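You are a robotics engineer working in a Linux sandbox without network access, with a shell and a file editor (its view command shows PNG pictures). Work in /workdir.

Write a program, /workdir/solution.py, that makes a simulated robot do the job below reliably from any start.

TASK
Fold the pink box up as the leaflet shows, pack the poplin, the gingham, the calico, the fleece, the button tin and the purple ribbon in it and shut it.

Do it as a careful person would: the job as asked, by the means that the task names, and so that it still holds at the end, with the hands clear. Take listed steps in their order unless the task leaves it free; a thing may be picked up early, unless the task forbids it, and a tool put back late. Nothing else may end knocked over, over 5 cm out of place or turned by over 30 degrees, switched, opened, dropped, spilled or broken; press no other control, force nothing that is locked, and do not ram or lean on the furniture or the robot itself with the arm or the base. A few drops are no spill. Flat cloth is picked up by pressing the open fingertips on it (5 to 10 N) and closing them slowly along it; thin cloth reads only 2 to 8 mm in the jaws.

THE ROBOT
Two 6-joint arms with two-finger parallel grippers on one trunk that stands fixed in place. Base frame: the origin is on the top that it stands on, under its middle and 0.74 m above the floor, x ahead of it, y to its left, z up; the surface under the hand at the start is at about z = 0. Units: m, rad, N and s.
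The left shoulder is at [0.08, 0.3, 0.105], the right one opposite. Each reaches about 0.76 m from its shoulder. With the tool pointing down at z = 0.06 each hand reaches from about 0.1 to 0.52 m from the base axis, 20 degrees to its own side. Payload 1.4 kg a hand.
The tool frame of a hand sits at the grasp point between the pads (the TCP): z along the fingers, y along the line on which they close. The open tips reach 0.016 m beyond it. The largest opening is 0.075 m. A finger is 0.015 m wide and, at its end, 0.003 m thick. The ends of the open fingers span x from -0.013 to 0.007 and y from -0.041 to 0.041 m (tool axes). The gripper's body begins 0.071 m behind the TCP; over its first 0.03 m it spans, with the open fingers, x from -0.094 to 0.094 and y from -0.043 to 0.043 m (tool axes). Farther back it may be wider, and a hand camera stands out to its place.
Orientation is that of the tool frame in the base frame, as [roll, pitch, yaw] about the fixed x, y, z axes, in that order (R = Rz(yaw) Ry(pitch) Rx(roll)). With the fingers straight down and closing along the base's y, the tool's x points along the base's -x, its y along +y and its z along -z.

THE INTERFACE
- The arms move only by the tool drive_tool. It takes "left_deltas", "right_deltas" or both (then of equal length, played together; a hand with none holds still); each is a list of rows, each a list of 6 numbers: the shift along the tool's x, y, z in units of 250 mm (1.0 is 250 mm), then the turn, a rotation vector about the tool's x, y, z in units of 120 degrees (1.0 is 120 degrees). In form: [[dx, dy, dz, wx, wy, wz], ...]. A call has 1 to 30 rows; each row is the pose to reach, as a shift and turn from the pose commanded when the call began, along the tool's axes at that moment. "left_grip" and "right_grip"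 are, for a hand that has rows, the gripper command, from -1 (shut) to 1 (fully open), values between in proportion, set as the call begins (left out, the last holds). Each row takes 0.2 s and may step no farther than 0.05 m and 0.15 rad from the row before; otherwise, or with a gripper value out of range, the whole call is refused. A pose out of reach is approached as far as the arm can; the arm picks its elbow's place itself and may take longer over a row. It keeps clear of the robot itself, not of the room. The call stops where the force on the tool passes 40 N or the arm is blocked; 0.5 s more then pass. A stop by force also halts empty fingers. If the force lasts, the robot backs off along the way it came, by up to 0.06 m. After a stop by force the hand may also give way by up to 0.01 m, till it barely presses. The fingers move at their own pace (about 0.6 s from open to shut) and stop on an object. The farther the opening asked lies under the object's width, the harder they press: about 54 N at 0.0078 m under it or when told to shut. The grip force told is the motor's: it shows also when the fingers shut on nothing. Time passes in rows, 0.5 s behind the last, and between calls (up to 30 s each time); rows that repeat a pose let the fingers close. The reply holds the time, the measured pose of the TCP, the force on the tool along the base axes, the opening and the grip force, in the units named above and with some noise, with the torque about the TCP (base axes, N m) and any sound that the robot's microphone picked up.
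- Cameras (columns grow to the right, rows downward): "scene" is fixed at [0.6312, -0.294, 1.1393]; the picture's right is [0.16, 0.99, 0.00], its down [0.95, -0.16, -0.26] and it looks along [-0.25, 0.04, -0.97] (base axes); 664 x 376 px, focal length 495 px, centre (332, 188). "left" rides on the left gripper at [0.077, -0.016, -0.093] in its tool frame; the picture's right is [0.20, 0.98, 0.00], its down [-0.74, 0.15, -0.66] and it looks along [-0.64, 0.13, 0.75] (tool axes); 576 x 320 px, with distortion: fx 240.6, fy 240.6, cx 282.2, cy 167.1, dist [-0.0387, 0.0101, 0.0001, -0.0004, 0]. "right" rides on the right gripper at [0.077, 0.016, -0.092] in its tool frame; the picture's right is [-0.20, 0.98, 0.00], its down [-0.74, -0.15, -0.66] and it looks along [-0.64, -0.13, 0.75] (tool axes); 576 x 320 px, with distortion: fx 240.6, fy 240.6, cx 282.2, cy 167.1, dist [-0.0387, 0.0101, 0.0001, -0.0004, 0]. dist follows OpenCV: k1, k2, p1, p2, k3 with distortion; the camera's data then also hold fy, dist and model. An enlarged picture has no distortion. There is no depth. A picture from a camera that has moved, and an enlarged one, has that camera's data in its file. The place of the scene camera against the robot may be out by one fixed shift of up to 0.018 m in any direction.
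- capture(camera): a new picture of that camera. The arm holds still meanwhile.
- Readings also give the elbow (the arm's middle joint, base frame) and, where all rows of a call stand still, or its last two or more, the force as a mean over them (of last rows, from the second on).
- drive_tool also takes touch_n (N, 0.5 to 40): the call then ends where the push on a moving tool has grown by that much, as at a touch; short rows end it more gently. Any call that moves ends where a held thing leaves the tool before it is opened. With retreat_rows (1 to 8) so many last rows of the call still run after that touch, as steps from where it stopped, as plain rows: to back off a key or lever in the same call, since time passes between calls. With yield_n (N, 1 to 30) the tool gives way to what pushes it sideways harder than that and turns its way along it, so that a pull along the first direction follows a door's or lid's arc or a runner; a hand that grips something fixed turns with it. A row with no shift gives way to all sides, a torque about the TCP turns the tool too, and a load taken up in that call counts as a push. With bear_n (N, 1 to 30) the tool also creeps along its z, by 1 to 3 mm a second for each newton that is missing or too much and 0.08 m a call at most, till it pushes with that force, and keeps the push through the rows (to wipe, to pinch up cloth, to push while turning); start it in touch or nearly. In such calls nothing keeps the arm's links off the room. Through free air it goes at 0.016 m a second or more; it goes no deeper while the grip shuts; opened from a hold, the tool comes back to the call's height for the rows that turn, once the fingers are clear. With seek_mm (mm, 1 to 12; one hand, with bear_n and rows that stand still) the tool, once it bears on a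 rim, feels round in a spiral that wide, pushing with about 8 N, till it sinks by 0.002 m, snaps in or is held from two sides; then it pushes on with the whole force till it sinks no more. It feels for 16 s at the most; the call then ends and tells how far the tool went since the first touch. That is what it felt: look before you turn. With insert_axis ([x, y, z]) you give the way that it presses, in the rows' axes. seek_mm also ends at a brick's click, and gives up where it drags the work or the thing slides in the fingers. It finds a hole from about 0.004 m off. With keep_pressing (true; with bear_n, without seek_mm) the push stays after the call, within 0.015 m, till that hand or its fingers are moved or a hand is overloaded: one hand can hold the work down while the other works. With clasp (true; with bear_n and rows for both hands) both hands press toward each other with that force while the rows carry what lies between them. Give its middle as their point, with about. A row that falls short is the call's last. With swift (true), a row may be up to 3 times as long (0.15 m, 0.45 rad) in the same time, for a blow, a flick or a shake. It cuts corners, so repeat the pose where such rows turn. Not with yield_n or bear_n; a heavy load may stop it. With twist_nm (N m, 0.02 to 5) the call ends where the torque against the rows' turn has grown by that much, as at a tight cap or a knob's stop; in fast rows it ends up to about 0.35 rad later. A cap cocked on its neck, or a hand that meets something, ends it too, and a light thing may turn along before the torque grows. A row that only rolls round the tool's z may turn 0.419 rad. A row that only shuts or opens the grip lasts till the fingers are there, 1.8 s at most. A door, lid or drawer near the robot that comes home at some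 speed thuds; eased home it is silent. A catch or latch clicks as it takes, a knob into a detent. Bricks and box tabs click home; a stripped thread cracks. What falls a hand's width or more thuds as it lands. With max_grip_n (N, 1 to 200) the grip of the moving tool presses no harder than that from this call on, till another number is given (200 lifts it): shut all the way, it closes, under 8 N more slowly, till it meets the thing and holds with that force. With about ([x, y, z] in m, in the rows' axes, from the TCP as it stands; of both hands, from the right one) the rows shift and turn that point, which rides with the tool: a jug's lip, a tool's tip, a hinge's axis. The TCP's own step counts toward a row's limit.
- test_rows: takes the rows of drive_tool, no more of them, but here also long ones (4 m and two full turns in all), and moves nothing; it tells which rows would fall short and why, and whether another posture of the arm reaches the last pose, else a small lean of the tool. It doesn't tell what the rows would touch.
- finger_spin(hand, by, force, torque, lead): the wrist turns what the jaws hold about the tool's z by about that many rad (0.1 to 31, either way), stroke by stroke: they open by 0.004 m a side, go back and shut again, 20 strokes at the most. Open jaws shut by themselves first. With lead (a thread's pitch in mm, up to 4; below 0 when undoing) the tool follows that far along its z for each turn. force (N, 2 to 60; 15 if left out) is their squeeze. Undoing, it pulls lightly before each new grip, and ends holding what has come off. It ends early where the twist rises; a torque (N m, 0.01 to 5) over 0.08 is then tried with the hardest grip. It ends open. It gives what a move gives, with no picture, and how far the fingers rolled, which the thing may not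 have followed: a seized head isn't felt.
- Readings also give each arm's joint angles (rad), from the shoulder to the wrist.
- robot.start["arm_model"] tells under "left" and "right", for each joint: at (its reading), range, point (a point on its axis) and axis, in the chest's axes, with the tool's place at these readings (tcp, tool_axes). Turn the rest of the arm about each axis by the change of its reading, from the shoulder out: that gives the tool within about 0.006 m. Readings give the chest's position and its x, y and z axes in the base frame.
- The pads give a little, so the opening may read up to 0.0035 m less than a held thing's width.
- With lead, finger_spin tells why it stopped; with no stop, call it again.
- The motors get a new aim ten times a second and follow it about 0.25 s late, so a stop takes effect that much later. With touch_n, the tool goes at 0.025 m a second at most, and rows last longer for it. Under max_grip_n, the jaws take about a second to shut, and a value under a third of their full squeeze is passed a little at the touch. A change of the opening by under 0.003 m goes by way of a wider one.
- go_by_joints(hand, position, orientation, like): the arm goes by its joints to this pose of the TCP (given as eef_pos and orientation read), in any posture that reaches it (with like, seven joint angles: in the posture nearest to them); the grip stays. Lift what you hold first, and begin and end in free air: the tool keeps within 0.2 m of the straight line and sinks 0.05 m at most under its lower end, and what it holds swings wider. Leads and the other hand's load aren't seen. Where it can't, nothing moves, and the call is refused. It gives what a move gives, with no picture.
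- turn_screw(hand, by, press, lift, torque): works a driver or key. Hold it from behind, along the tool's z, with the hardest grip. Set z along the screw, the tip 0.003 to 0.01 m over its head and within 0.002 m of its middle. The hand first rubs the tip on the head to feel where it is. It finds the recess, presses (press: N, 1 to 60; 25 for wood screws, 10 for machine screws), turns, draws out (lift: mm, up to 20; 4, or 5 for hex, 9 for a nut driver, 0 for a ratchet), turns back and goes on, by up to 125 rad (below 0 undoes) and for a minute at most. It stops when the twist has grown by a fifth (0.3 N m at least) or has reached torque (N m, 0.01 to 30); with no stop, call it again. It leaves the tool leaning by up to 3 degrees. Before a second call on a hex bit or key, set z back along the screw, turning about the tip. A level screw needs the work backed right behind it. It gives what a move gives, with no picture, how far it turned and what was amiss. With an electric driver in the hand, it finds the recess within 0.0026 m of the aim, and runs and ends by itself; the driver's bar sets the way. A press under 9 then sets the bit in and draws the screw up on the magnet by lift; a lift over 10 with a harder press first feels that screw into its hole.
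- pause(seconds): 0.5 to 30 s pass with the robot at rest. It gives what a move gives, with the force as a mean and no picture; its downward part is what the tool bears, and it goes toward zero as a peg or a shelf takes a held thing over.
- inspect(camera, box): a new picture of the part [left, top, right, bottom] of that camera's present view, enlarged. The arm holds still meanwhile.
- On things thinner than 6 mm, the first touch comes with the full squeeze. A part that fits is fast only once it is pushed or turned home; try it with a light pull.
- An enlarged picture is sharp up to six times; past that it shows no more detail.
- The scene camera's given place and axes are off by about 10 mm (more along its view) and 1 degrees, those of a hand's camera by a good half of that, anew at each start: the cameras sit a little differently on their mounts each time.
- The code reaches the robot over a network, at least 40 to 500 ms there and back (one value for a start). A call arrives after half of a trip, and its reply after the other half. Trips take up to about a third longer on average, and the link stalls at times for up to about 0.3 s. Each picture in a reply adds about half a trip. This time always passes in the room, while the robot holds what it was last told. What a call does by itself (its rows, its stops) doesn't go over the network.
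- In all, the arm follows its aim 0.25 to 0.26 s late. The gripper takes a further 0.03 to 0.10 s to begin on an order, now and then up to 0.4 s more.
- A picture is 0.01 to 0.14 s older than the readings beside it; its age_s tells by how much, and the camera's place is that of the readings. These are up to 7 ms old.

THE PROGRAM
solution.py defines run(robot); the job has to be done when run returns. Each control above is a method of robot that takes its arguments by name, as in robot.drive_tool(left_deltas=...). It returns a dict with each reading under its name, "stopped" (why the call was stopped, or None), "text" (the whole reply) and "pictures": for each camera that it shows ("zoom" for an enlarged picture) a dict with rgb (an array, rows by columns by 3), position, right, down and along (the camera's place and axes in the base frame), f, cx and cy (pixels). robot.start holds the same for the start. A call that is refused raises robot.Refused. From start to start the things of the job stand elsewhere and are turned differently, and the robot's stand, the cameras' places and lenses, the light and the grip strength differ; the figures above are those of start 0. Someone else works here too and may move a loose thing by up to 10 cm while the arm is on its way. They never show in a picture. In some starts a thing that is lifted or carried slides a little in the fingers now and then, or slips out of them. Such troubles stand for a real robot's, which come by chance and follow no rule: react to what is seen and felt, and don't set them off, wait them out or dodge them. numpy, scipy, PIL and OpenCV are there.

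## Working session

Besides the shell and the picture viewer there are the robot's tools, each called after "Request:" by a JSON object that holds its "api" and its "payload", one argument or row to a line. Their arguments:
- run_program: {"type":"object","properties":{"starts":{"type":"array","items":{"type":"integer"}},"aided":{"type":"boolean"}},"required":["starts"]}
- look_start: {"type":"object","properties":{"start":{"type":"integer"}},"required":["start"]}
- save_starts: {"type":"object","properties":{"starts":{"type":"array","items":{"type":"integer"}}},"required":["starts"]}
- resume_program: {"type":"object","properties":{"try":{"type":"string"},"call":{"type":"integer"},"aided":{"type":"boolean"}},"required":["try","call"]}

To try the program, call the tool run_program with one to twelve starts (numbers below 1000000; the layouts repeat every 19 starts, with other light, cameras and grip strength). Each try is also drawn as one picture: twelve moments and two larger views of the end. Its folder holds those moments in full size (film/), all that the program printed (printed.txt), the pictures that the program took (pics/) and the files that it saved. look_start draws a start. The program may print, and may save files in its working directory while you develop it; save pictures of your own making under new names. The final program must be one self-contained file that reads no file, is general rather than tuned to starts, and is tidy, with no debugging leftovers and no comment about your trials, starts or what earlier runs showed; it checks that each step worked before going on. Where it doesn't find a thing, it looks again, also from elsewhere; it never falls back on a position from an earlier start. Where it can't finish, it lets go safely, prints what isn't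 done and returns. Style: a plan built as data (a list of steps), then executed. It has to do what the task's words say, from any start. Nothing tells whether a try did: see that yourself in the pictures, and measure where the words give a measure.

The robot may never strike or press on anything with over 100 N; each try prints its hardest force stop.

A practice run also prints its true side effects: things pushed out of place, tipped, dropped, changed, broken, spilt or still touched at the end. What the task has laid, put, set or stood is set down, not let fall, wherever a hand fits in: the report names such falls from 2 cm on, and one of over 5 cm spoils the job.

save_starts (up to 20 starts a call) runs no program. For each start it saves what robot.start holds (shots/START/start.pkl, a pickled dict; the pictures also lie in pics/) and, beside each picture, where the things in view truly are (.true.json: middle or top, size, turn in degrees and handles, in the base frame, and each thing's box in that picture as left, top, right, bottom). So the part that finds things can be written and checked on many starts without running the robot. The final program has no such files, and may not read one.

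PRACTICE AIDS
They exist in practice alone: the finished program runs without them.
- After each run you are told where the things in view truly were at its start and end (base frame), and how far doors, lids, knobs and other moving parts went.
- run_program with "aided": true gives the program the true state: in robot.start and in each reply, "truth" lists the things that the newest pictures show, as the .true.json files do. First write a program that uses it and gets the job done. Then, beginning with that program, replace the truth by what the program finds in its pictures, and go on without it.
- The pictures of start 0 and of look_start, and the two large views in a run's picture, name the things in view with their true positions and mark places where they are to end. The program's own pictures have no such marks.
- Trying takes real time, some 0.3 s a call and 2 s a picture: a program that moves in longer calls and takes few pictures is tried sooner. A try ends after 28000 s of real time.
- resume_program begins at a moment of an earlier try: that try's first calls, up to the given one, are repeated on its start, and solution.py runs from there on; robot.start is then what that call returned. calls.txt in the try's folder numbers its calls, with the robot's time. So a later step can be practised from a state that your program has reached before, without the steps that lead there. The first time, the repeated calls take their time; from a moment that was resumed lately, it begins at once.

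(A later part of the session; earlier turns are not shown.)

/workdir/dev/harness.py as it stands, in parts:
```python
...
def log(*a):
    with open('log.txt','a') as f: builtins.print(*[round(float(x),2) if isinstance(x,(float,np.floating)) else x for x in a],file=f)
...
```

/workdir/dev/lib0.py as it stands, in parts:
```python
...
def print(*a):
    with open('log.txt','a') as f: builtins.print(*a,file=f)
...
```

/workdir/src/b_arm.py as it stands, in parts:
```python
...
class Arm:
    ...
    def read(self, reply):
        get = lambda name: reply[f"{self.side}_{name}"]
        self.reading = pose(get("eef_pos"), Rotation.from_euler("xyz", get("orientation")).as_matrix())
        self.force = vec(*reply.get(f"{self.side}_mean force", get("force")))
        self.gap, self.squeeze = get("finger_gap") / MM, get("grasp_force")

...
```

```bash
cd /workdir && cat dev/harness.py && cat dev/mk.sh dev/seg.sh && dev/seg.sh 102 47 23 'LS\|RS' | head -120
```

```text
import builtins, pickle, glob, os, traceback, sys
np.set_printoptions(precision=2,suppress=True,linewidth=220)
def log(*a):
    with open('log.txt','a') as f: builtins.print(*[round(float(x),2) if isinstance(x,(float,np.floating)) else x for x in a],file=f)
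AB={'left side':'LS','right side':'RS','left front ear':'LFE','right front ear':'RFE','front wall':'FW','wall top':'WT','inner wall':'IW','left back ear':'LBE','right back ear':'RBE','back wall':'BW','lid':'LID','left wing':'LW','right wing':'RW','flap':'FL'}
TN={'left wing':'left lid wing','right wing':'right lid wing','flap':'lid flap'}
class Spy:
    n=0; truth={}; fresh=set(); job=None; k=0
    def __init__(s,robot): s.r=robot; s.start=robot.start; s.Refused=robot.Refused
    def __getattr__(s,k):
        def f(**kw):
            r=getattr(s.r,k)(**kw); Spy.n+=1
            if k=='drive_tool': Spy.fresh=set()
            if r.get('truth'): Spy.truth={**Spy.truth,**{t['name']:t for t in r['truth']}}; Spy.fresh|={t['name'] for t in r['truth']}
            if r.get('stopped'): log('STOP',Spy.n,r['stopped'][:150])
            for l in r['text'].split('\n'):
                if 'out of reach' in l or 'sound' in l or 'click' in l or 'thud' in l: log('NOTE',Spy.n,l[:200])
            return r
        return f
def tang(n):
    k='pink box '+TN.get(n,n); return Spy.truth[k]['now'] if k in Spy.fresh else None
def tr():
    t=Spy.truth.get('pink box'); s='T[%.0f %.0f %s %s]'%(t['centre'][0]*1e3,t['centre'][1]*1e3,t['yaw'],t['tilt']) if t and 'pink box' in Spy.fresh else ''
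    return s+''.join(' %s%.0f'%(a,tang(n)) for n,a in AB.items() if tang(n) is not None and abs(tang(n))>1.5)
def est(b,names=AB):
    return 'E[%.0f %.0f %.1f]'%(*b.T[:2,3]*1e3,yaw_of(b.T))+''.join(' %s%.0f'%(AB[n],b.angles[n]) for n in names)
v1=lambda v:'('+' '.join('%.0f'%x for x in v)+')'
def show(arm,tag='',T=None):
    B=Spy.job.box.T if Spy.job.box else np.eye(4); T=arm.goal if T is None else T
    log('   .',Spy.n,tag,arm.side[0],'tip',v1(apply(inv(B)@arm.now,TIP)*1e3),'lag',v1(B[:3,:3].T@arm.lag(T)),'F',v1(B[:3,:3].T@arm.force),'gap %.1f/%.1f'%(arm.gap,arm.squeeze),tr())
def draw(box,pic,tag=''):
    im=np.ascontiguousarray(np.clip(pic.rgb,0,255).astype(np.uint8)[...,::-1]); fr=box.frames()
    for n,p in PANELS.items():
        c=in_front(pic.camera,apply(fr[n],p.outline))
        if len(c)>2: cv2.polylines(im,[np.int32(16*pic.project(c)[0])],True,(255,0,0),1,cv2.LINE_AA,4)
    return im
def pack_pic(p): return dict(rgb=np.clip(p.rgb+.5,0,255).astype(np.uint8),f=p.f,cx=p.centre[0]+.5,cy=p.centre[1]+.5,position=p.camera[:3,3],right=p.camera[:3,0],down=p.camera[:3,1],along=p.camera[:3,2])
def caller(k=2): return sys._getframe(k).f_code.co_name
_fitted=Box.fitted
def _fit(self,pictures,doubt,moved):
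    b,share=_fitted(self,pictures,doubt,moved); c=caller(); log(' fit' if c!='check_box' else '  chk',Spy.n,'%.2f'%share,'d%.0f/%.1f'%(apart(b.T,self.T)[0]*1e3,apart(b.T,self.T)[1]),est(b,doubt),'|',tr())
    for i,p in enumerate(pictures): cv2.imwrite('fit_%04d_%d.jpg'%(Spy.n,i),draw(b,p))
    pickle.dump(dict(T=self.T,angles=self.angles,doubt=doubt,moved=moved,by=c,pics=[pack_pic(p) for p in pictures],truth={n:tang(n) for n in AB},things={k:Spy.truth[k] for k in Spy.fresh},out=(b.T,b.angles)),open('fit_%04d.pkl'%Spy.n,'wb'))
    return b,share
Box.fitted=_fit
_mt=Body.move_together
def _move(self,arms,way,*a,**k):
    c=caller(); c=caller(3) if c=='move' else c
    try: _mt(self,arms,way,*a,**k)
    finally:
        if c!='travel':
            if c in globals().get('WATCH',()): self.robot.capture(camera='scene'); self.robot.capture(camera=arms[0].side)
            for arm in arms: show(arm,c)
Body.move_together=_move
_fa=fit_arm
def fit_arm(arm,pictures,T):
    f=_fa(arm,pictures,T); log(' cal',arm.side,(len(f.fun)-22)//6,np.round(f.x,1),'rms %.2f'%np.sqrt(np.mean(f.fun**2))); return f
_up=Table.update
def _update(self,pictures,box):
    pickle.dump(dict(pics=[pack_pic(p) for p in pictures],T=box.T,angles=box.angles,things=Spy.truth),open('table_%04d.pkl'%Spy.n,'wb'))
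    _up(self,pictures,box); log(' edge %.3f'%self.edge); cv2.imwrite('map_%04d.png'%Spy.n,np.dstack([self.bare*255,(self.clearance>0)*255,(self.clearance>.02)*128]).astype(np.uint8).transpose(1,0,2))
Table.update=_update
_si=Thing.seen_in
def _seen(self,picture,middle,reach):
    T,l=_si(self,picture,middle,reach); t=Spy.truth.get(self.name)
    log('  see' if np.max(reach)<.03 else '   .see',Spy.n,self.name,'%.2f'%l,v1(T[:3,3]*1e3),'%.0f'%yaw_of(T),'d',v1((T[:3,3]-middle)[:2]*1e3),'| T',t and (v1(vec(*t['centre'])*1e3),t['yaw'],t['tilt']))
    pickle.dump((self.name,pack_pic(picture),middle,reach,T,l,t),open('see_%04d_%s.pkl'%(Spy.n,self.name[:3]),'wb')); return T,l
Thing.seen_in=_seen
_fi=Failed.__init__
def _failed(self,*a): _fi(self,*a); log('FAILED',Spy.n,caller(),*a)
Failed.__init__=_failed
_ez=easiest
def easiest(arm,ways,*a):
    n=[0]
    def count():
        for w in ways: n[0]+=1; yield w
    w=_ez(arm,count(),*a); log('  way',getattr(ways,'__name__',''),arm.side,n[0],'%.2f'%ease(arm,w)); return w
def why(arm,Ts): log('# why',[(round(float(arm.slack(T)),2),int(np.argmin(np.minimum(arm.joints(T)-JOINT_LOW,JOINT_HIGH-arm.joints(T))))+1) for T in Ts])
def checkpoint(job,i,name):
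    robot=job.body.robot; r=robot.pause(seconds=0.5); job.body.robot=None
    pickle.dump((i,Spy.n,Spy.truth,flatten(job)),open('state_%s_%s.pkl'%(r['clock'],r['right_eef_pos'][0]),'wb')); job.body.robot=robot
    log('==',i,name,'call',Spy.n,'t',r['clock'])
def flatten(job):
    d={k:v for k,v in job.__dict__.items() if k not in('body','left','right','box','table','before','instead','things')}; d['things']=[(t.T,t.slot) for t in job.things]
    return d,job.left.__dict__,job.right.__dict__,job.box.__dict__,{k:v for k,v in job.body.__dict__.items() if k not in('left','right','arms','robot')},{k:v for k,v in job.table.__dict__.items() if k!='cells'}
def restore(robot):
    fs=sorted(glob.glob('/workdir/runs/*/state_*.pkl'),key=lambda f:(abs(float(f.split('state_')[1].split('_')[0])-robot.start['clock'])+100*abs(float(f[:-4].split('_')[-1])-robot.start['right_eef_pos'][0]),-os.path.getmtime(f)))
    log('resumed',fs[0][14:],robot.start['clock']); return unflatten(fs[0],robot)
def unflatten(f,robot=None):
    i,Spy.n,Spy.truth,(d,l,r,b,bd,tb)=pickle.load(open(f,'rb'))
    def mk(c,d): o=c.__new__(c); o.__dict__.update(d); return o
    job=mk(Job,d); job.left,job.right,job.box,job.body=mk(Arm,l),mk(Arm,r),mk(Box,b),mk(Body,bd); job.table=Table(job.right.foot); job.table.__dict__.update(tb)
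    job.instead=job.box; job.doubt={}; job.glimpse=pose(); job.things=things_to_pack()
    for t,(T,sl) in zip(job.things,d.get('things',())): t.T,t.slot,t.found=T,sl,T is not None
    job.body.robot=robot; job.body.left,job.body.right=job.body.arms=job.left,job.right
    return job,i+1
def run(robot):
    robot=Spy(robot)
    job,first=restore(robot) if robot.start.get('clock',0)>1 else (Job(robot),0)
    Spy.job=job
    try:
        for i,step in enumerate(PLAN[:globals().get('LAST',99)+1]):
            if i>=(globals().get('FIRST') or first if first else 0):
                carry_out(job,*step[1:])
                checkpoint(job,i,step[0])
    except Exception: log('Trace',' < '.join('%s:%s'%(f.name,f.lineno) for f in traceback.extract_tb(sys.exc_info()[2])[:0:-1]),traceback.format_exc().splitlines()[-1])
_co=Arm.correct
def _corr(self,T,share):
    if caller()!='settle': log('   . aim',self.side[0],v1(Spy.job.box.T[:3,:3].T@self.lag(T)))
    _co(self,T,share)
Arm.correct=_corr
#!/bin/bash
cd /workdir; cat src/[a-y]_*.py dev/harness.py $@ > solution.py; python3 -m py_compile solution.py
#!/bin/bash
# seg.sh run start step [strip]
awk -v a="== $(($3-1)) " -v b="== $3 " 'BEGIN{p=('$3'==0)} index($0,a)==1{p=1} p{print} index($0,b)==1{p=0}' /workdir/runs/$1_start$2/log.txt | grep -v '  way\|^STOP.*left the tool\|FAILED.*slipped' | sed "s/ \(${4:-XX}\)-\?[0-9]*//g" | cut -c1-170
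== 22 pack the purple ribbon call 781 t 1736.6
 fit 785 0.84 d4/1.1 E[313 -261 -84.6] BW34 LID2 RW54 LW44 | T[316 -267 -84.0 0] FW89 WT88 IW91 LBE90 BW35 LW40
  chk 789 0.87 d2/0.6 E[313 -263 -84.0] | T[316 -267 -84.0 0] LBE90 RBE89 BW35 LW40 RW52 FL89
  chk 794 0.87 d1/0.5 E[312 -261 -85.1] | T[316 -267 -84.0 0] FW89 WT88 IW91 LBE90 RW52 FL89
   . 795 swing_lid l tip (-62 -55 39) lag (13 5 28) F (-1 -0 5) gap 50.0/0.1 T[315 -267 -84.0 0] FW89 WT88 IW91 LBE90 RW52 FL89
   . 797 swing_lid r tip (91 -7 92) lag (-0 9 5) F (0 1 2) gap 75.0/1.0 T[315 -267 -84.0 0] FW89 WT88 IW90 LW40 RW51 FL89
   . 798 settle r tip (91 -8 91) lag (-0 9 4) F (0 2 3) gap 75.0/0.6 T[315 -267 -84.0 0] FW89 WT88 IW90 LW40 RW50 FL89
   . 799 settle r tip (90 -10 89) lag (-1 6 2) F (1 2 2) gap 75.0/0.6 T[315 -267 -84.0 0] FW89 WT88 IW90 LW40 RW47 FL89
   . 800 swing_lid l tip (-198 -70 85) lag (1 -1 -3) F (2 0 0) gap 50.0/0.1 T[315 -267 -85.0 0] WT88 IW90 LID51 LW40 RW46 FL89
   . 802 tuck_wings l tip (-109 -9 117) lag (-1 1 2) F (-5 -3 -3) gap 75.0/0.0 T[315 -267 -85.0 0] WT88 IW90 LID51 LW40 RW46 FL89
  chk 805 0.60 d7/0.5 E[307 -260 -85.1] | T[315 -267 -85.0 0] FW89 WT88 IW90 BW91 LID51 LW40 RW46 FL89
   . 806 settle l tip (-108 -10 114) lag (0 0 -1) F (-3 -1 -0) gap 75.0/0.1 T[315 -267 -85.0 0] FW89 WT88 BW91 LID52 LW40 RW46 FL89
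   . 807 tuck_wings l tip (-91 -10 90) lag (-1 -0 -0) F (-2 -0 -1) gap 75.0/0.2 T[315 -267 -85.0 0] FW89 WT88 BW91 LID52 LW40 RW46 FL89
   . 808 tuck_wings l tip (-91 -10 92) lag (-0 0 0) F (-2 -1 -1) gap 75.0/0.1 T[315 -267 -85.0 0] FW89 WT88 BW91 LID50 LW40 RW46 FL89
   . 808 tuck_wings r tip (89 -10 93) lag (-1 1 -1) F (0 0 -0) gap 75.0/0.6 T[315 -267 -85.0 0] FW89 WT88 BW91 LID50 LW40 RW46 FL89
   . aim l (-1 -2 -1)
   . aim r (-2 -1 -1)
   . 809 tuck_wings l tip (-84 -9 93) lag (-6 0 -2) F (-2 -1 -1) gap 75.0/0.3 T[314 -268 -85.0 0] FW89 WT88 BW91 LID48 LW42 RW48 FL89
   . 809 tuck_wings r tip (83 -9 96) lag (5 2 1) F (1 1 1) gap 75.0/0.6 T[314 -268 -85.0 0] FW89 WT88 BW91 LID48 LW42 RW48 FL89
   . aim l (-2 -1 -1)
   . aim r (1 -1 0)
   . 810 tuck_wings l tip (-81 -5 97) lag (-10 1 -5) F (-0 1 1) gap 75.0/0.5 T[314 -268 -85.0 0] FW89 WT88 BW90 LID45 LW51 RW58 FL89
   . 810 tuck_wings r tip (80 -6 100) lag (8 2 -2) F (1 1 -0) gap 75.0/0.5 T[314 -268 -85.0 0] FW89 WT88 BW90 LID45 LW51 RW58 FL89
   . aim l (-3 -1 -3)
   . aim r (1 -2 -1)
   . 811 tuck_wings l tip (-76 -1 100) lag (-13 3 -7) F (-1 0 0) gap 75.0/0.6 T[313 -269 -85.0 0] FW89 WT88 BW88 LID43 LW59 RW72 FL89
   . 811 tuck_wings r tip (75 -3 103) lag (11 4 -2) F (2 1 1) gap 75.0/0.5 T[313 -269 -85.0 0] FW89 WT88 BW88 LID43 LW59 RW72 FL89
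   . aim l (-4 1 -4)
   . aim r (2 -0 -1)
   . 812 tuck_wings l tip (-72 -1 102) lag (-18 3 -7) F (-4 0 0) gap 75.0/0.4 T[311 -271 -84.0 0] FW89 WT88 BW86 LID42 LW67 RW85 FL89
   . 812 tuck_wings r tip (70 -1 106) lag (15 6 -1) F (3 0 2) gap 75.0/0.8 T[311 -271 -84.0 0] FW89 WT88 BW86 LID42 LW67 RW85 FL89
   . aim l (-6 1 -2)
   . aim r (4 1 0)
   . 813 tuck_wings l tip (-68 -0 102) lag (-21 3 -8) F (-7 -1 0) gap 75.0/0.3 T[311 -272 -85.0 0] FW89 WT88 BW86 LID43 LW70 RW95 FL89
   . 813 tuck_wings r tip (66 -1 106) lag (17 7 -1) F (4 0 -0) gap 75.0/0.4 T[311 -272 -85.0 0] FW89 WT88 BW86 LID43 LW70 RW95 FL89
   . aim l (-8 1 -2)
   . aim r (5 1 0)
   . 814 tuck_wings l tip (-63 -3 99) lag (-17 4 -7) F (-2 1 2) gap 75.0/0.2 T[312 -275 -85.0 0] FW89 WT88 BW85 LID46 LW75 RW106 FL89
   . 814 tuck_wings r tip (62 -4 102) lag (15 7 -1) F (5 1 1) gap 75.0/0.9 T[312 -275 -85.0 0] FW89 WT88 BW85 LID46 LW75 RW106 FL89
   . aim l (-4 2 -2)
   . aim r (3 1 1)
   . 815 tuck_wings l tip (-58 -12 92) lag (0 11 27) F (-7 1 8) gap 75.0/0.8 T[314 -278 -86.0 0] FW89 WT88 BW87 LID49 LW80 RW124 FL89
   . 815 tuck_wings r tip (56 -4 87) lag (-2 23 24) F (5 1 12) gap 75.0/1.6 T[314 -278 -86.0 0] FW89 WT88 BW87 LID49 LW80 RW124 FL89
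   . 816 tuck_wings l tip (-169 -20 110) lag (13 0 5) F (2 1 1) gap 75.0/0.0 T[281 -285 -88.0 0] FW89 WT88 BW48 LID27 LW37 RW69 FL89
   . 816 tuck_wings r tip (173 -20 107) lag (-9 1 1) F (-1 -1 -0) gap 75.0/0.1 T[281 -285 -88.0 0] FW89 WT88 BW48 LID27 LW37 RW69 FL89
 fit 821 0.39 d15/3.0 E[311 -277 -87.6] BW81 LID102 RW87 LW81 | T[281 -285 -88.0 0] FW89 WT88 IW90 LBE90 BW48 LID27 LW37 RW69 FL89
 fit 821 0.39 d15/3.0 E[311 -277 -87.6] BW81 LID102 RW87 LW81 | T[281 -285 -88.0 0] FW89 WT88 IW90 LBE90 BW48 LID27 LW37 RW69 FL89
 fit 821 0.92 d39/3.3 E[278 -278 -87.9] BW47 LID29 RW70 LW41 | T[281 -285 -88.0 0] FW89 WT88 IW90 LBE90 BW48 LID27 LW37 RW69 FL89
 fit 821 0.21 d5/21.1 E[317 -258 1.5] BW61 LID52 RW87 LW87 | T[281 -285 -88.0 0] FW89 WT88 IW90 LBE90 BW48 LID27 LW37 RW69 FL89
 fit 821 0.92 d10/1.7 E[278 -278 -87.9] BW47 LID29 RW70 LW41 | T[281 -285 -88.0 0] FW89 WT88 IW90 LBE90 BW48 LID27 LW37 RW69 FL89
 fit 826 0.55 d39/3.1 E[279 -279 -87.7] BW72 LID105 RW88 LW87 | T[281 -285 -88.0 0] WT88 RBE90 BW48 LID27 LW37 RW69 FL89
 fit 826 0.55 d39/3.1 E[279 -279 -87.7] BW72 LID105 RW88 LW87 | T[281 -285 -88.0 0] WT88 RBE90 BW48 LID27 LW37 RW69 FL89
 fit 826 0.92 d39/3.2 E[279 -279 -87.8] BW47 LID29 RW71 LW41 | T[281 -285 -88.0 0] WT88 RBE90 BW48 LID27 LW37 RW69 FL89
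 fit 826 0.15 d14/15.4 E[319 -274 -4.2] BW49 LID60 RW84 LW87 | T[281 -285 -88.0 0] WT88 RBE90 BW48 LID27 LW37 RW69 FL89
 fit 826 0.92 d10/1.8 E[279 -279 -87.8] BW47 LID29 RW71 LW41 | T[281 -285 -88.0 0] WT88 RBE90 BW48 LID27 LW37 RW69 FL89
 fit 830 0.56 d39/3.1 E[279 -279 -87.6] BW67 LID105 RW78 LW86 | T[281 -285 -88.0 0] WT88 IW90 RBE90 BW48 LID27 RW69 FL89
 fit 830 0.56 d39/3.1 E[279 -279 -87.6] BW67 LID105 RW78 LW86 | T[281 -285 -88.0 0] WT88 IW90 RBE90 BW48 LID27 RW69 FL89
 fit 830 0.93 d39/3.2 E[279 -279 -87.7] BW47 LID28 RW71 LW40 | T[281 -285 -88.0 0] WT88 IW90 RBE90 BW48 LID27 RW69 FL89
 fit 830 0.27 d47/21.9 E[307 -308 2.3] BW56 LID45 RW80 LW87 | T[281 -285 -88.0 0] WT88 IW90 RBE90 BW48 LID27 RW69 FL89
 fit 830 0.93 d10/1.8 E[279 -279 -87.7] BW47 LID28 RW71 LW40 | T[281 -285 -88.0 0] WT88 IW90 RBE90 BW48 LID27 RW69 FL89
FAILED 830 expect the lid stands at 28 degrees
 fit 835 0.92 d1/0.1 E[278 -278 -87.9] BW47 LID29 | T[281 -285 -88.0 0] FW89 WT88 IW90 LBE90 LID27 LW37 FL89
  chk 839 0.82 d0/0.1 E[278 -278 -87.9] | T[281 -285 -88.0 0] FW89 WT88 IW90 LBE90 BW48 LID27 LW37
   . 840 pinch r tip (-104 -1 19) lag (-2 -1 1) F (0 -0 1) gap 24.1/0.1 T[281 -285 -88.0 0] FW89 WT88 IW90 LBE90 BW48 LW37
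   . 841 pinch r tip (-104 -2 18) lag (-1 -2 0) F (0 -1 0) gap 2.0/58.9 T[282 -283 -87.0 2] FW89 WT88 IW90 LBE90 BW48 LW37
   . 842 pinch r tip (-126 26 21) lag (-1 -0 -2) F (1 -1 -1) gap 2.0/59.4 T[309 -261 -87.0 2] FW89 WT88 IW90 LBE90 BW48 LW37
   . 843 pinch r tip (-104 1 18) lag (-1 1 1) F (0 0 0) gap 2.0/58.8 T[311 -260 -87.0 2] FW89 WT88 IW90 LBE90 BW48 LW37
   . 844 grip r tip (-103 -0 17) lag (-1 -0 -0) F (1 -1 -0) gap 22.1/0.1 T[311 -259 -87.0 0] FW89 WT88 IW90 LBE90 BW47 LW37
   . 845 pinch r tip (-105 -1 60) lag (1 -1 -1) F (-0 0 -1) gap 22.1/0.0 T[311 -259 -87.0 0] FW89 WT88 IW90 LBE90 BW47 LID27 LW37
 fit 849 0.93 d3/0.0 E[308 -254 -87.0] BW46 | T[311 -259 -87.0 0] FW89 WT88 IW90 LBE90 LID27 LW37 FL89
 fit 853 0.94 d0/0.1 E[308 -254 -87.0] BW45 LID29 RW68 LW42 | T[311 -259 -87.0 0] FW89 WT88 IW90 LBE90 LID27 LW37 FL89
 fit 858 0.92 d0/0.2 E[308 -254 -86.8] BW45 LID29 RW68 LW42 | T[311 -259 -87.0 0] WT88 IW90 RBE90 BW47 LID27 RW69 FL89
 fit 862 0.92 d0/0.2 E[308 -254 -86.9] BW46 LID28 RW69 LW41 | T[311 -259 -87.0 0] WT88 IW90 RBE90 BW47 LID27 RW69 FL89
  chk 866 0.88 d0/0.3 E[308 -254 -86.6] | T[311 -259 -87.0 0] LBE90 RBE90 BW47 LID27 LW37 RW69 FL89
  chk 871 0.85 d1/0.2 E[308 -254 -87.1] | T[311 -259 -87.0 0] FW89 WT88 IW90 LBE90 LID27 RW69 FL89
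   . 872 swing_lid l tip (-61 -54 39) lag (14 6 28) F (0 0 6) gap 50.0/0.0 T[311 -259 -87.0 0] FW89 WT88 IW90 LBE90 LID27 RW69 FL89
   . 873 swing_lid r tip (92 -1 92) lag (1 13 5) F (-0 1 3) gap 75.0/0.1 T[311 -259 -87.0 0] FW89 WT88 IW90 LW37 RW68 FL89
   . 874 settle r tip (91 -1 91) lag (-0 13 5) F (2 5 4) gap 75.0/0.0 T[311 -259 -87.0 0] FW89 WT88 IW90 LW37 RW67 FL89
   . 875 settle r tip (90 -2 91) lag (-1 13 4) F (1 4 4) gap 75.0/0.0 T[310 -260 -87.0 0] FW89 WT88 IW90 LW37 RW65 FL89
   . 876 settle r tip (90 -4 91) lag (-2 10 4) F (0 3 4) gap 75.0/0.0 T[310 -260 -88.0 0] FW89 WT88 IW90 LW37 RW62 FL89
   . 877 swing_lid l tip (-198 -70 87) lag (1 -0 -1) F (1 -1 1) gap 50.0/0.1 T[281 -265 -100.0 0] RBE90 BW88 LID42 LW37 RW61 FL89
   . 879 tuck_wings l tip (-109 -10 117) lag (-1 0 2) F (-4 -2 -2) gap 75.0/0.0 T[281 -265 -100.0 0] RBE90 BW89 LID42 LW37 RW61 FL89
  chk 882 0.62 d34/11.9 E[275 -260 -98.8] | T[281 -265 -100.0 0] LFE90 FW89 WT88 LBE90 RBE90 BW89 LID42 LW37 RW61 FL89
FAILED 882 check_box the box has moved
   . 883 brush l tip (-109 -10 117) lag (-0 0 -0) F (1 1 0) gap 75.0/0.1 T[281 -265 -100.0 0] LFE90 FW89 WT88 LBE90 BW89 LID42 LW37 RW61 FL89
   . 884 let_go l tip (-123 -17 162) lag (-0 -2 -3) F (-3 -2 -4) gap 75.0/0.1 T[281 -265 -100.0 0] LFE90 FW89 WT88 LBE90 BW89 LID42 LW37 RW61 FL89
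   . 885 brush r tip (88 -22 88) lag (-0 3 -1) F (0 1 -0) gap 75.0/0.0 T[281 -265 -100.0 0] LFE90 FW89 WT88 LBE90 BW88 LID42 LW37 RW61 FL89
   . 886 let_go r tip (103 -24 133) lag (0 3 -3) F (1 1 -0) gap 75.0/0.0 T[281 -265 -100.0 0] LFE90 FW89 WT88 LBE90 BW79 LID39 LW37 RW61 FL89
 fit 891 0.93 d31/13.4 E[278 -259 -100.3] BW46 LID29 RW65 LW41 | T[281 -265 -100.0 0] LFE90 FW89 WT88 IW90 LBE90 BW47 LID27 LW37 RW61 FL89
 fit 896 0.93 d30/13.4 E[278 -260 -100.2] BW45 LID30 RW65 LW41 | T[281 -265 -100.0 0] WT88 RBE90 BW47 LID27 LW37 RW61 FL89
 fit 900 0.26 d11/13.0 E[304 -265 -99.8] BW105 LID59 RW69 LW87 | T[281 -265 -100.0 0] WT88 RBE90 BW47 LID27 LW37 RW61 FL89
 fit 900 0.26 d11/13.0 E[304 -265 -99.8] BW105 LID59 RW69 LW87 | T[281 -265 -100.0 0] WT88 RBE90 BW47 LID27 LW37 RW61 FL89
 fit 900 0.95 d31/13.3 E[278 -260 -100.2] BW47 LID28 RW69 LW40 | T[281 -265 -100.0 0] WT88 RBE90 BW47 LID27 LW37 RW61 FL89
 fit 900 0.16 d43/11.7 E[302 -283 -10.2] BW12 LID100 RW69 LW50 | T[281 -265 -100.0 0] WT88 RBE90 BW47 LID27 LW37 RW61 FL89
 fit 900 0.95 d5/1.7 E[278 -260 -100.2] BW47 LID28 RW69 LW40 | T[281 -265 -100.0 0] WT88 RBE90 BW47 LID27 LW37 RW61 FL89
  chk 904 0.82 d1/0.1 E[278 -259 -100.3] | T[281 -265 -100.0 0] LFE90 FW89 WT88 IW90 LBE90 BW47 LW37
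   . 905 pinch r tip (-103 -0 19) lag (-1 -0 2) F (1 -2 0) gap 23.8/0.1 T[281 -265 -100.0 0] LFE90 FW89 WT88 IW90 LBE90 BW47 LW37
   . 906 pinch r tip (-103 -1 18) lag (-1 -1 1) F (-0 -0 0) gap 2.0/59.2 T[282 -264 -100.0 2] LFE90 FW89 WT88 IW90 LBE90 BW47 LW37
   . 907 pinch r tip (-112 2 20) lag (-2 -1 -2) F (-0 0 -1) gap 2.0/59.0 T[309 -259 -87.0 1] LFE90 FW89 WT88 IW90 LBE90 BW47 LW37
   . 908 pinch r tip (-105 1 19) lag (-3 1 1) F (-0 -0 0) gap 2.0/59.3 T[309 -258 -87.0 1] LFE90 FW89 WT88 IW90 LBE90 BW47 LW37
   . 909 grip r tip (-104 0 18) lag (-2 0 1) F (0 -0 0) gap 22.1/0.1 T[309 -258 -87.0 0] LFE90 FW89 WT88 IW90 LBE90 BW47 LW37
   . 910 pinch r tip (-105 -1 60) lag (1 -1 -2) F (1 -0 -1) gap 22.1/0.0 T[309 -258 -87.0 0] LFE90 FW89 WT88 IW90 LBE90 BW47 LW37
 fit 914 0.93 d3/0.3 E[306 -253 -87.3] BW46 | T[309 -258 -87.0 0] LFE90 WT88 IW90 LBE90 LID27 LW37 FL89
 fit 918 0.93 d1/0.2 E[306 -252 -87.1] BW45 LID29 RW60 LW42 | T[309 -258 -87.0 0] LFE90 WT88 IW90 LBE90 LID27 LW37 FL89
  chk 922 0.89 d1/0.4 E[307 -253 -86.7] | T[309 -258 -87.0 0] LBE90 RBE90 BW47 LID27 LW37 RW61 FL89
  chk 927 0.85 d1/0.0 E[306 -253 -87.1] | T[309 -258 -87.0 0] LFE90 FW89 WT88 IW90 LBE90 LID27 RW61 FL89
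   . 928 swing_lid l tip (-62 -55 39) lag (14 5 28) F (-1 -1 4) gap 50.0/0.8 T[309 -258 -87.0 0] FW89 WT88 IW90 LBE90 LID27 RW61 FL89
   . 929 swing_lid r tip (92 -2 90) lag (1 12 4) F (0 2 3) gap 75.0/0.0 T[309 -258 -87.0 0] FW89 WT88 IW90 LW37 RW60 FL89
   . 930 settle r tip (91 -3 90) lag (-0 12 3) F (1 2 4) gap 75.0/0.1 T[309 -258 -87.0 0] FW89 WT88 IW90 LW37 RW58 FL89
   . 931 settle r tip (90 -5 90) lag (-1 9 3) F (1 3 2) gap 75.0/0.1 T[309 -258 -87.0 0] FW89 WT88 IW90 LW37 RW55 FL89
   . 932 settle r tip (88 -8 90) lag (-3 6 4) F (1 3 3) gap 75.0/0.0 T[309 -258 -87.0 0] FW89 WT88 IW90 LW37 RW53 FL89
   . 933 swing_lid l tip (-197 -71 87) lag (1 -1 -1) F (2 -1 1) gap 50.0/0.0 T[273 -259 -100.0 0] RBE90 BW86 LID41 LW37 RW54 FL89
   . 935 tuck_wings l tip (-108 -10 117) lag (-0 0 2) F (-0 1 -0) gap 75.0/0.0 T[273 -259 -100.0 0] RBE90 BW86 LID41 LW37 RW54 FL89
  chk 938 0.34 d21/13.2 E[286 -258 -100.3] | T[273 -259 -100.0 0] LFE90 FW89 WT88 IW90 LBE90 RBE90 BW86 LID41 LW37 RW54 FL89
FAILED 938 check_box the box has moved
   . 939 brush l tip (-108 -9 117) lag (-0 0 0) F (1 1 1) gap 75.0/0.0 T[273 -259 -100.0 0] LFE90 FW89 WT88 IW90 LBE90 BW86 LID41 LW37 RW54 FL89
   . 940 let_go l tip (-123 -15 164) lag (-0 -1 -1) F (-3 -2 -2) gap 75.0/0.1 T[273 -259 -100.0 0] LFE90 FW89 WT88 IW90 LBE90 BW86 LID41 LW37 RW54 FL89
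   . 941 brush r tip (88 -20 87) lag (0 2 -1) F (-0 0 0) gap 75.0/0.0 T[273 -259 -100.0 0] LFE90 FW89 WT88 IW90 LBE90 BW86 LID41 LW37 RW54 FL89
   . 942 let_go r tip (102 -22 133) lag (-1 2 -3) F (-1 -1 -1) gap 75.0/0.1 T[272 -259 -101.0 0] LFE90 FW89 WT88 IW90 LBE90 BW76 LID38 LW37 RW54 FL89
 fit 947 0.90 d37/13.9 E[269 -254 -101.0] BW46 LID30 RW58 LW41 | T[271 -259 -101.0 0] LFE90 FW89 WT88 IW90 LBE90 BW48 LID27 LW37 FL89
```

```bash
cd /workdir && ls runs/102_start47 | head -20; ls runs/102_start47/pics | tail -60 | tr '\n' ' '; ls runs/102_start47/film; ls runs | tail -20
```

```text
calls.txt
film
film.png
fit_0092.pkl
fit_0092_0.jpg
fit_0098.pkl
fit_0098_0.jpg
fit_0098_1.jpg
fit_0104.pkl
fit_0104_0.jpg
fit_0104_1.jpg
fit_0108.pkl
fit_0108_0.jpg
fit_0108_1.jpg
fit_0114.pkl
fit_0114_0.jpg
fit_0114_1.jpg
fit_0118.pkl
fit_0118_0.jpg
fit_0118_1.jpg
904_left.json 904_left.png 905_scene.json 905_scene.png 915_left.json 915_left.png 916_scene.json 916_scene.png 924_right.json 924_right.png 925_scene.json 925_scene.png 929_right.json 929_right.png 930_scene.json 930_scene.png 933_right.json 933_right.png 934_scene.json 934_scene.png 937_right.json 937_right.png 938_scene.json 938_scene.png 947_right.json 947_right.png 948_scene.json 948_scene.png 951_right.json 951_right.png 952_scene.json 952_scene.png 955_right.json 955_right.png 956_scene.json 956_scene.png 960_left.json 960_left.png 961_scene.json 961_scene.png 971_left.json 971_left.png 972_scene.json 972_scene.png 980_right.json 980_right.png 981_scene.json 981_scene.png 985_right.json 985_right.png 986_scene.json 986_scene.png 989_right.json 989_right.png 990_scene.json 990_scene.png 993_right.json 993_right.png 994_scene.json 994_scene.png 00_0s.png
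01_898s.png
02_1446s.png
03_1899s.png
04_2016s.png
05_2128s.png
06_2229s.png
07_2297s.png
08_2340s.png
09_2418s.png
10_2461s.png
11_2514s.png
101_start115
101_start41
101_start42
101_start43
101_start45
101_start47
101_start49
101_start57
102_start111
102_start116
102_start120
102_start121
102_start122
102_start124
102_start126
102_start128
102_start129
102_start131
102_start132
102_start47
```

```bash
cd /workdir && cat > dev/t22.py <<'E'
import glob,re,sys
for d in sorted(sum([glob.glob('runs/%s_start*'%r) for r in sys.argv[1:]],[])):
    try: L=open(d+'/log.txt').read().split('\n')
    except: continue
    i0=[i for i,l in enumerate(L) if l.startswith('== 22 ')]
    if not i0: continue
    seg=L[i0[0]:]
    g=lambda l,k:(re.findall(' '+k+r'(-?\d+)',l.split('T[')[-1]) or ['?'])[0]
    T=lambda l:(re.findall(r'T\[(-?\d+) (-?\d+) (-?[\d.]+)',l) or [('0','0','0')])[0]
    out=[]; rows=[]
    for j,l in enumerate(seg):
        if 'swing_lid r' in l:
            out.append('\n    swing lag'+re.findall(r'lag (\(.*?\))',l)[0]+' W%s/%s'%(g(l,'LW'),g(l,'RW'))); t0=T(l); k=0
        if 'settle r' in l and 'gap 7' in l: out.append('s'+re.findall(r'lag \((.*?)\)',l)[0].split()[1])
        if 'tuck_wings r' in l:
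            k+=1
            if k in(1,4,6,7,8,9): t=T(l); out.append('| %s/%s L%s d%d,%d'%(g(l,'LW'),g(l,'RW'),g(l,'LID'),int(t[0])-int(t0[0]),int(t[1])-int(t0[1])))
        if l.startswith('FAILED'): out.append('F:'+l[11:40])
    print(d[5:],' '.join(out))
E
python3 dev/t22.py 098 099 100 101 102
```

```text
101_start107 
    swing lag(-2 9 3) W50/50 s6 | 47/47 L50 d0,0 | 72/67 L42 d-3,-1 | 89/90 L42 d-4,0 | 97/92 L45 d-3,0 | 98/91 L66 d-2,0 | 86/86 L60 d-7,0
101_start108 
    swing lag(-1 9 2) W50/50 s8 | 48/48 L49 d-1,0 | 70/62 L42 d-3,1 | 85/89 L41 d-5,1 | 92/92 L45 d-5,0 | 98/91 L66 d-4,1 | 86/86 L63 d-4,0
101_start115 
    swing lag(-2 8 3) W50/50 s7 | 48/48 L49 d0,0 | 70/64 L42 d-2,0 | 90/91 L41 d-4,0 | 99/94 L44 d-4,0 | 98/90 L66 d-3,0 | 86/86 L62 d-2,0
101_start41 
    swing lag(-1 8 5) W49/51 | 49/49 L48 d-1,0 | 70/65 L41 d-4,-1 | 94/93 L40 d-6,0 | 101/93 L43 d-6,0 | 99/89 L65 d-5,0 | 86/86 L62 d-5,0
101_start42 
    swing lag(-1 9 4) W50/50 s8 s6 | 46/46 L48 d-8,-2 | 68/69 L43 d-11,-1 | 80/96 L42 d-12,-1 | 90/103 L44 d-11,-3 | 89/103 L64 d-7,-5 | 86/86 L59 d-8,-7
101_start43 
    swing lag(-2 9 4) W51/51 s9 s5 | 46/46 L50 d-2,0 | 72/64 L43 d-3,1 | 94/87 L42 d-6,2 | 103/89 L45 d-5,2 | 100/86 L65 d-4,3 | 86/86 L63 d-4,1
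101_start45 
    swing lag(-1 8 4) W50/50 s7 | 47/47 L50 d0,0 | 66/63 L42 d-3,1 | 90/85 L41 d-4,2 | 94/90 L44 d-4,2 | 99/87 L65 d-3,3 | 86/86 L62 d-3,1
101_start47 F:move_together a move was cut  F:move_together a move was cut  F:move_together a move was cut  F:move_together a move was cut  F:move_together a move was cut  F:move_together a move was cut 
101_start49 
    swing lag(-1 9 5) W50/51 s7 | 48/47 L49 d-1,-1 | 68/66 L42 d-3,-1 | 89/90 L41 d-5,-1 | 94/91 L43 d-5,-1 | 96/94 L66 d-4,-1 | 87/86 L62 d-3,-1
101_start57 
    swing lag(-2 10 3) W?/50 s9 s7 | 46/46 L49 d-5,-4 | 71/68 L42 d-7,-1 | 86/98 L41 d-9,-2 | 93/102 L45 d-8,-2 | 90/100 L64 d-4,-4 | 86/86 L62 d-4,-3
102_start111 
    swing lag(0 9 2) W49/49 s7 | 46/46 L42 d-25,-2 | 65/68 L39 d-29,-2 | 74/98 L39 d-32,-5 | 84/112 L42 d-30,-7 | 89/109 L60 d-26,-9 | 85/85 L58 d-24,-4
102_start116 
    swing lag(-3 11 2) W50/50 s8 s7 F:check_box the box has moved 
    swing lag(-3 8 2) W47/47 s7 | 47/47 L44 d-15,-2 | 60/64 L40 d-19,-2 | 73/90 L40 d-19,-3 | 76/90 L44 d-19,-4 | 94/108 L62 d-14,-7 | 86/86 L59 d-11,-4
102_start120 
    swing lag(-2 9 3) W50/50 s8 | 48/48 L49 d-2,-1 | 69/62 L42 d-4,0 | 96/83 L41 d-6,3 | 107/88 L44 d-5,4 | 104/86 L65 d-4,4 | 86/86 L62 d-3,1
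102_start121 
    swing lag(-0 10 3) W49/50 s8 s6 | 46/46 L50 d-2,-1 | 68/63 L43 d-5,1 | 91/82 L42 d-6,3 | 98/85 L46 d-6,3 | 100/88 L66 d-4,4 | 86/86 L61 d-4,0
102_start122 
    swing lag(-2 10 3) W50/51 s9 s6 | 48/48 L49 d-1,-1 | 68/65 L42 d-2,0 | 85/89 L41 d-3,0 | 95/92 L45 d-3,0 | 97/99 L65 d2,-1 | 86/86 L62 d1,-3
102_start124 
    swing lag(-2 9 5) W50/50 s8 s5 | 46/46 L50 d-5,-3 | 68/64 L42 d-9,0 | 87/91 L41 d-11,0 | 91/91 L45 d-11,0 | 94/98 L65 d-5,-3 | 86/86 L62 d-5,-4
102_start126 
    swing lag(-2 6 4) W50/50 | 49/49 L49 d0,0 | 64/64 L40 d-4,1 | 82/86 L41 d-4,1 | 96/88 L43 d-4,1 | 102/92 L66 d-2,3 | 86/86 L62 d-6,1
102_start128 
    swing lag(-2 9 2) W49/50 s8 s6 | 47/47 L49 d0,0 | 71/66 L43 d-1,0 | 91/90 L42 d-2,0 | 99/90 L45 d-2,0 | 100/91 L66 d2,0 | 86/86 L62 d1,0
102_start129 
    swing lag(-1 8 4) W49/50 | 49/49 L49 d0,-1 | 70/63 L41 d-3,0 | 87/91 L40 d-5,0 | 94/92 L44 d-5,-1 | 96/92 L66 d-4,0 | 86/86 L61 d-7,0
102_start131 
    swing lag(-0 9 4) W51/51 s9 s6 | 45/45 L51 d-2,-1 | 70/68 L42 d-4,-1 | 88/93 L42 d-5,-1 | 98/99 L45 d-5,-1 | 96/97 L65 d-1,-2 | 86/86 L60 d-4,-4
102_start47 
    swing lag(-0 9 5) W40/51 s9 s6 | 40/46 L50 d0,0 | 59/72 L43 d-2,-2 | 70/95 L43 d-4,-5 | 75/106 L46 d-3,-8 | 80/124 L49 d-1,-11 | 37/69 L27 d-34,-18 F:expect the lid stands at 28 d 
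    swing lag(1 13 5) W37/68 s13 s13 s10 F:check_box the box has moved 
    swing lag(1 12 4) W37/60 s12 s9 s6 F:check_box the box has moved 
    swing lag(1 11 3) W37/54 s8 s6 F:check_box the box has moved 
    swing lag(-0 10 3) W37/54 s8 s7 s5 F: check_box the box has moved 
    swing lag(-1 9 3) W37/54 s9 s8 s6 F: check_box the box has moved
```

```bash
cd /workdir && dev/seg.sh 102 111 23 'LS\|RS\|FL\|IW\|WT\|FW' | head -16; dev/seg.sh 102 116 23 'LS\|RS\|FL\|IW\|WT\|FW' | grep -v fit | head -42;  dev/seg.sh 102 47 16 'LS\|RS\|FL\|IW\|WT\|FW' | head -30
```

```text
== 22 pack the purple ribbon call 712 t 1299.9
 fit 716 0.90 d0/0.0 E[301 -176 -87.0] BW29 LID4 RW54 LW48 | T[311 -183 -86.0 0] LFE90 RFE90 RBE89 BW28 RW49
  chk 720 0.90 d1/0.7 E[301 -175 -87.7] | T[311 -183 -86.0 0] LBE80 RBE89 BW28 LID6 LW49 RW49
  chk 725 0.92 d1/0.2 E[300 -175 -87.2] | T[311 -183 -86.0 0] LFE90 LBE80 LID6 RW49
   . 726 swing_lid l tip (-61 -54 41) lag (12 6 24) F (1 -1 6) gap 50.0/0.1 T[311 -183 -86.0 0] LBE80 LID6 RW49
   . 728 swing_lid r tip (92 -6 89) lag (0 9 2) F (1 2 3) gap 74.9/0.4 T[311 -183 -86.0 0] LW49 RW49
   . 729 settle r tip (90 -8 89) lag (-2 7 3) F (1 2 1) gap 74.9/0.5 T[311 -183 -86.0 0] LW47 RW47
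   . 730 swing_lid l tip (-194 -71 85) lag (1 -1 -3) F (0 -1 -0) gap 50.0/0.0 T[311 -183 -86.0 0] RBE90 LID51 LW46 RW46
   . 732 tuck_wings l tip (-109 -10 117) lag (-1 -0 2) F (-4 -2 -2) gap 74.9/0.0 T[311 -183 -86.0 0] RBE90 LID51 LW46 RW46
  chk 735 0.78 d3/0.4 E[298 -174 -87.4] | T[311 -183 -86.0 0] LFE90 RBE90 BW91 LID51 LW46 RW46
   . 736 settle l tip (-108 -10 115) lag (-0 0 0) F (-1 -0 -0) gap 74.9/0.0 T[311 -183 -86.0 0] LFE90 BW91 LID51 LW46 RW46
   . 737 tuck_wings l tip (-91 -10 90) lag (-1 1 0) F (-2 -1 -1) gap 74.9/0.2 T[286 -185 -88.0 0] LFE90 BW90 LID43 LW46 RW46
   . 738 tuck_wings l tip (-90 -10 91) lag (1 1 -0) F (-1 -0 0) gap 74.9/0.1 T[286 -185 -88.0 0] LFE90 BW89 LID42 LW46 RW46
   . 738 tuck_wings r tip (87 -12 91) lag (-3 -1 -2) F (0 0 0) gap 74.9/0.0 T[286 -185 -88.0 0] LFE90 BW89 LID42 LW46 RW46
   . aim l (-0 -1 -2)
   . aim r (-3 -3 -2)
== 22 pack the purple ribbon call 735 t 1460.7
  chk 743 0.77 d2/0.1 E[310 -175 -85.1] | T[308 -177 -85.0 0] LBE90 RBE89 BW34 LW50 RW51
  chk 748 0.82 d0/0.6 E[309 -174 -85.6] | T[308 -177 -85.0 0] LFE90 LBE90 RW51
   . 749 swing_lid l tip (-62 -52 39) lag (9 8 22) F (-0 0 4) gap 49.9/0.0 T[308 -177 -85.0 0] LFE90 LBE90 RW51
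   . 751 swing_lid r tip (88 -5 89) lag (-3 11 2) F (0 0 3) gap 75.1/0.2 T[308 -177 -85.0 0] LFE90 LW50 RW50
   . 752 settle r tip (88 -7 89) lag (-4 8 3) F (-1 1 1) gap 75.1/0.6 T[308 -177 -85.0 0] LFE90 LW49 RW49
   . 753 settle r tip (90 -9 89) lag (-1 7 3) F (-1 1 2) gap 75.1/0.8 T[308 -177 -85.0 0] LFE90 RW48
   . 754 swing_lid l tip (-194 -70 87) lag (1 0 -1) F (3 -1 0) gap 49.9/0.1 T[248 -170 -107.0 0] LFE90 BW72 LID32 RW47
   . 756 tuck_wings l tip (-109 -10 115) lag (-1 0 0) F (-3 -2 -1) gap 75.1/0.2 T[245 -173 -109.0 0] LBE90 BW70 LID32 LW48 RW47
  chk 759 0.07 d31/11.0 E[341 -174 -74.0] | T[245 -173 -109.0 0] LFE90 LBE90 BW70 LID32 LW48 RW47
FAILED 759 check_box the box has moved
   . 760 brush l tip (-109 -9 115) lag (-0 1 0) F (0 0 0) gap 75.1/0.0 T[245 -173 -109.0 0] LFE90 LBE90 BW70 LID32 LW48 RW47
   . 761 let_go l tip (-123 -13 159) lag (1 1 -3) F (1 -0 -1) gap 75.1/0.0 T[245 -173 -109.0 0] LFE90 LBE90 BW70 LID32 LW48 RW47
   . 762 brush r tip (91 -12 87) lag (-0 2 -2) F (0 -0 -0) gap 74.8/0.2 T[245 -173 -109.0 0] LFE90 LBE90 BW69 LID32 LW48 RW47
   . 763 let_go r tip (104 -17 133) lag (-2 0 -2) F (-0 -1 -1) gap 74.8/0.0 T[244 -173 -110.0 0] LFE90 LBE90 BW66 LID30 LW48 RW47
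  chk 783 0.87 d1/0.0 E[245 -168 -110.8] | T[243 -173 -110.0 0] LFE90 LBE90 BW47 LW48
   . 784 pinch r tip (-105 -2 17) lag (-3 -2 -0) F (0 -1 0) gap 24.1/0.0 T[243 -173 -110.0 0] LFE90 LBE90 BW47 LW48
   . 785 pinch r tip (-103 -2 17) lag (-1 -2 -0) F (1 -0 0) gap 2.0/51.1 T[245 -171 -110.0 3] LFE90 LBE90 BW46 LW48
   . 786 pinch r tip (-115 14 19) lag (-2 -1 -4) F (1 -0 -3) gap 2.0/50.6 T[305 -171 -87.0 2] LFE90 LBE90 BW46 LW48
   . 787 pinch r tip (-106 1 17) lag (-3 1 -0) F (1 0 3) gap 2.0/50.9 T[306 -170 -87.0 2] LFE90 LBE90 BW46 LW48
   . 788 grip r tip (-104 -1 15) lag (-1 -1 -2) F (0 0 0) gap 22.0/0.1 T[306 -170 -86.0 0] LFE90 LBE90 BW46 LW48
   . 789 pinch r tip (-106 -1 57) lag (0 -1 -4) F (2 -2 -1) gap 22.0/0.0 T[306 -170 -86.0 0] LFE90 LBE90 BW46 LW48
  chk 801 0.61 d1/0.6 E[308 -168 -86.7] | T[306 -170 -86.0 0] LBE90 RBE89 BW46 LID24 LW48 RW47
  chk 806 0.63 d2/1.1 E[308 -167 -87.2] | T[306 -170 -86.0 0] LFE90 LBE90 BW46 LID24 RW47
   . 807 swing_lid l tip (-61 -53 39) lag (10 8 21) F (1 -1 5) gap 49.9/0.2 T[306 -170 -86.0 0] LBE90 LID24 RW47
   . 809 swing_lid r tip (89 -8 89) lag (-3 8 2) F (0 1 2) gap 75.1/0.0 T[306 -170 -86.0 0] LW47 RW47
   . 810 settle r tip (89 -9 88) lag (-2 7 2) F (0 1 1) gap 75.1/0.1 T[306 -170 -86.0 0] LW47 RW47
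   . 811 swing_lid l tip (-196 -69 86) lag (-1 1 -1) F (2 0 0) gap 49.9/0.1 T[306 -170 -86.0 0] LID51 LW47 RW47
   . 813 tuck_wings l tip (-110 -9 115) lag (-2 1 0) F (-3 -1 -1) gap 75.1/0.0 T[306 -170 -86.0 0] LID51 LW47 RW47
  chk 816 0.75 d5/0.9 E[304 -168 -87.1] | T[306 -170 -86.0 0] LFE90 LBE90 BW91 LID51 LW47 RW47
   . 817 settle l tip (-108 -10 115) lag (0 0 -0) F (2 1 1) gap 75.1/0.0 T[306 -170 -86.0 0] LFE90 BW91 LID51 LW47 RW47
   . 818 tuck_wings l tip (-87 -10 91) lag (3 0 1) F (-3 -1 -2) gap 75.1/0.1 T[291 -172 -88.0 0] LFE90 BW91 LID45 LW47 RW47
   . 819 tuck_wings l tip (-87 -9 92) lag (4 1 0) F (-0 -0 -0) gap 75.1/0.1 T[291 -172 -88.0 0] LFE90 BW91 LID44 LW47 RW47
   . 819 tuck_wings r tip (89 -11 92) lag (-1 -0 -0) F (-0 0 0) gap 75.1/0.1 T[291 -172 -88.0 0] LFE90 BW91 LID44 LW47 RW47
   . aim l (3 -1 -1)
   . aim r (-1 -2 -1)
   . 820 tuck_wings l tip (-82 -8 95) lag (-4 1 -1) F (-1 0 1) gap 75.1/0.0 T[291 -171 -88.0 0] LFE90 BW90 LID42 LW47 RW53
   . 820 tuck_wings r tip (81 -9 94) lag (2 1 -1) F (2 0 0) gap 75.1/0.1 T[291 -171 -88.0 0] LFE90 BW90 LID42 LW47 RW53
   . aim l (-0 -0 0)
   . aim r (-1 -1 -0)
   . 821 tuck_wings l tip (-79 -3 97) lag (-8 2 -6) F (-1 0 -0) gap 75.1/0.0 T[290 -171 -88.0 0] LFE90 BW87 LID42 LW54 RW58
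   . 821 tuck_wings r tip (79 -7 99) lag (6 0 -2) F (1 -2 -2) gap 75.1/0.2 T[290 -171 -88.0 0] LFE90 BW87 LID42 LW54 RW58
== 15 fold the right wing call 561 t 1248.7
  chk 567 0.88 d1/0.3 E[309 -255 -86.5] | T[312 -260 -87.0 0] LFE90 LBE90 RBE89 BW34
   . 568 pinch l tip (-111 157 72) lag (-2 1 2) F (-0 -0 1) gap 42.0/0.1 T[312 -260 -87.0 0] LBE90 RBE89 BW34
   . 569 pinch l tip (-109 158 76) lag (-1 1 7) F (-1 -0 1) gap 1.9/58.8 T[315 -270 -86.0 1] LBE90 RBE89 BW35 LW30
   . 570 pinch l tip (-77 150 96) lag (17 -0 18) F (-1 -1 2) gap 3.1/58.6 T[341 -315 -73.0 4] LBE90 RBE89 BW35 LW76
   . 572 pinch l tip (-106 154 82) lag (2 2 6) F (2 1 0) gap 1.9/59.0 T[316 -271 -85.0 0] LBE90 RBE89 BW35 LW51
   . 573 grip l tip (-107 152 79) lag (1 0 3) F (0 0 -0) gap 21.8/0.0 T[316 -271 -85.0 0] LBE90 RBE89 BW35 LW40
   . 574 pinch l tip (-130 138 99) lag (0 3 -0) F (3 1 -1) gap 21.8/0.2 T[316 -271 -85.0 0] LBE90 RBE89 BW35 LW40
 fit 579 0.84 d11/1.2 E[313 -265 -85.6] BW36 LW44 | T[316 -271 -85.0 0] LBE90 BW35 LW40
== 16 fold the left wing call 580 t 1300.0
```

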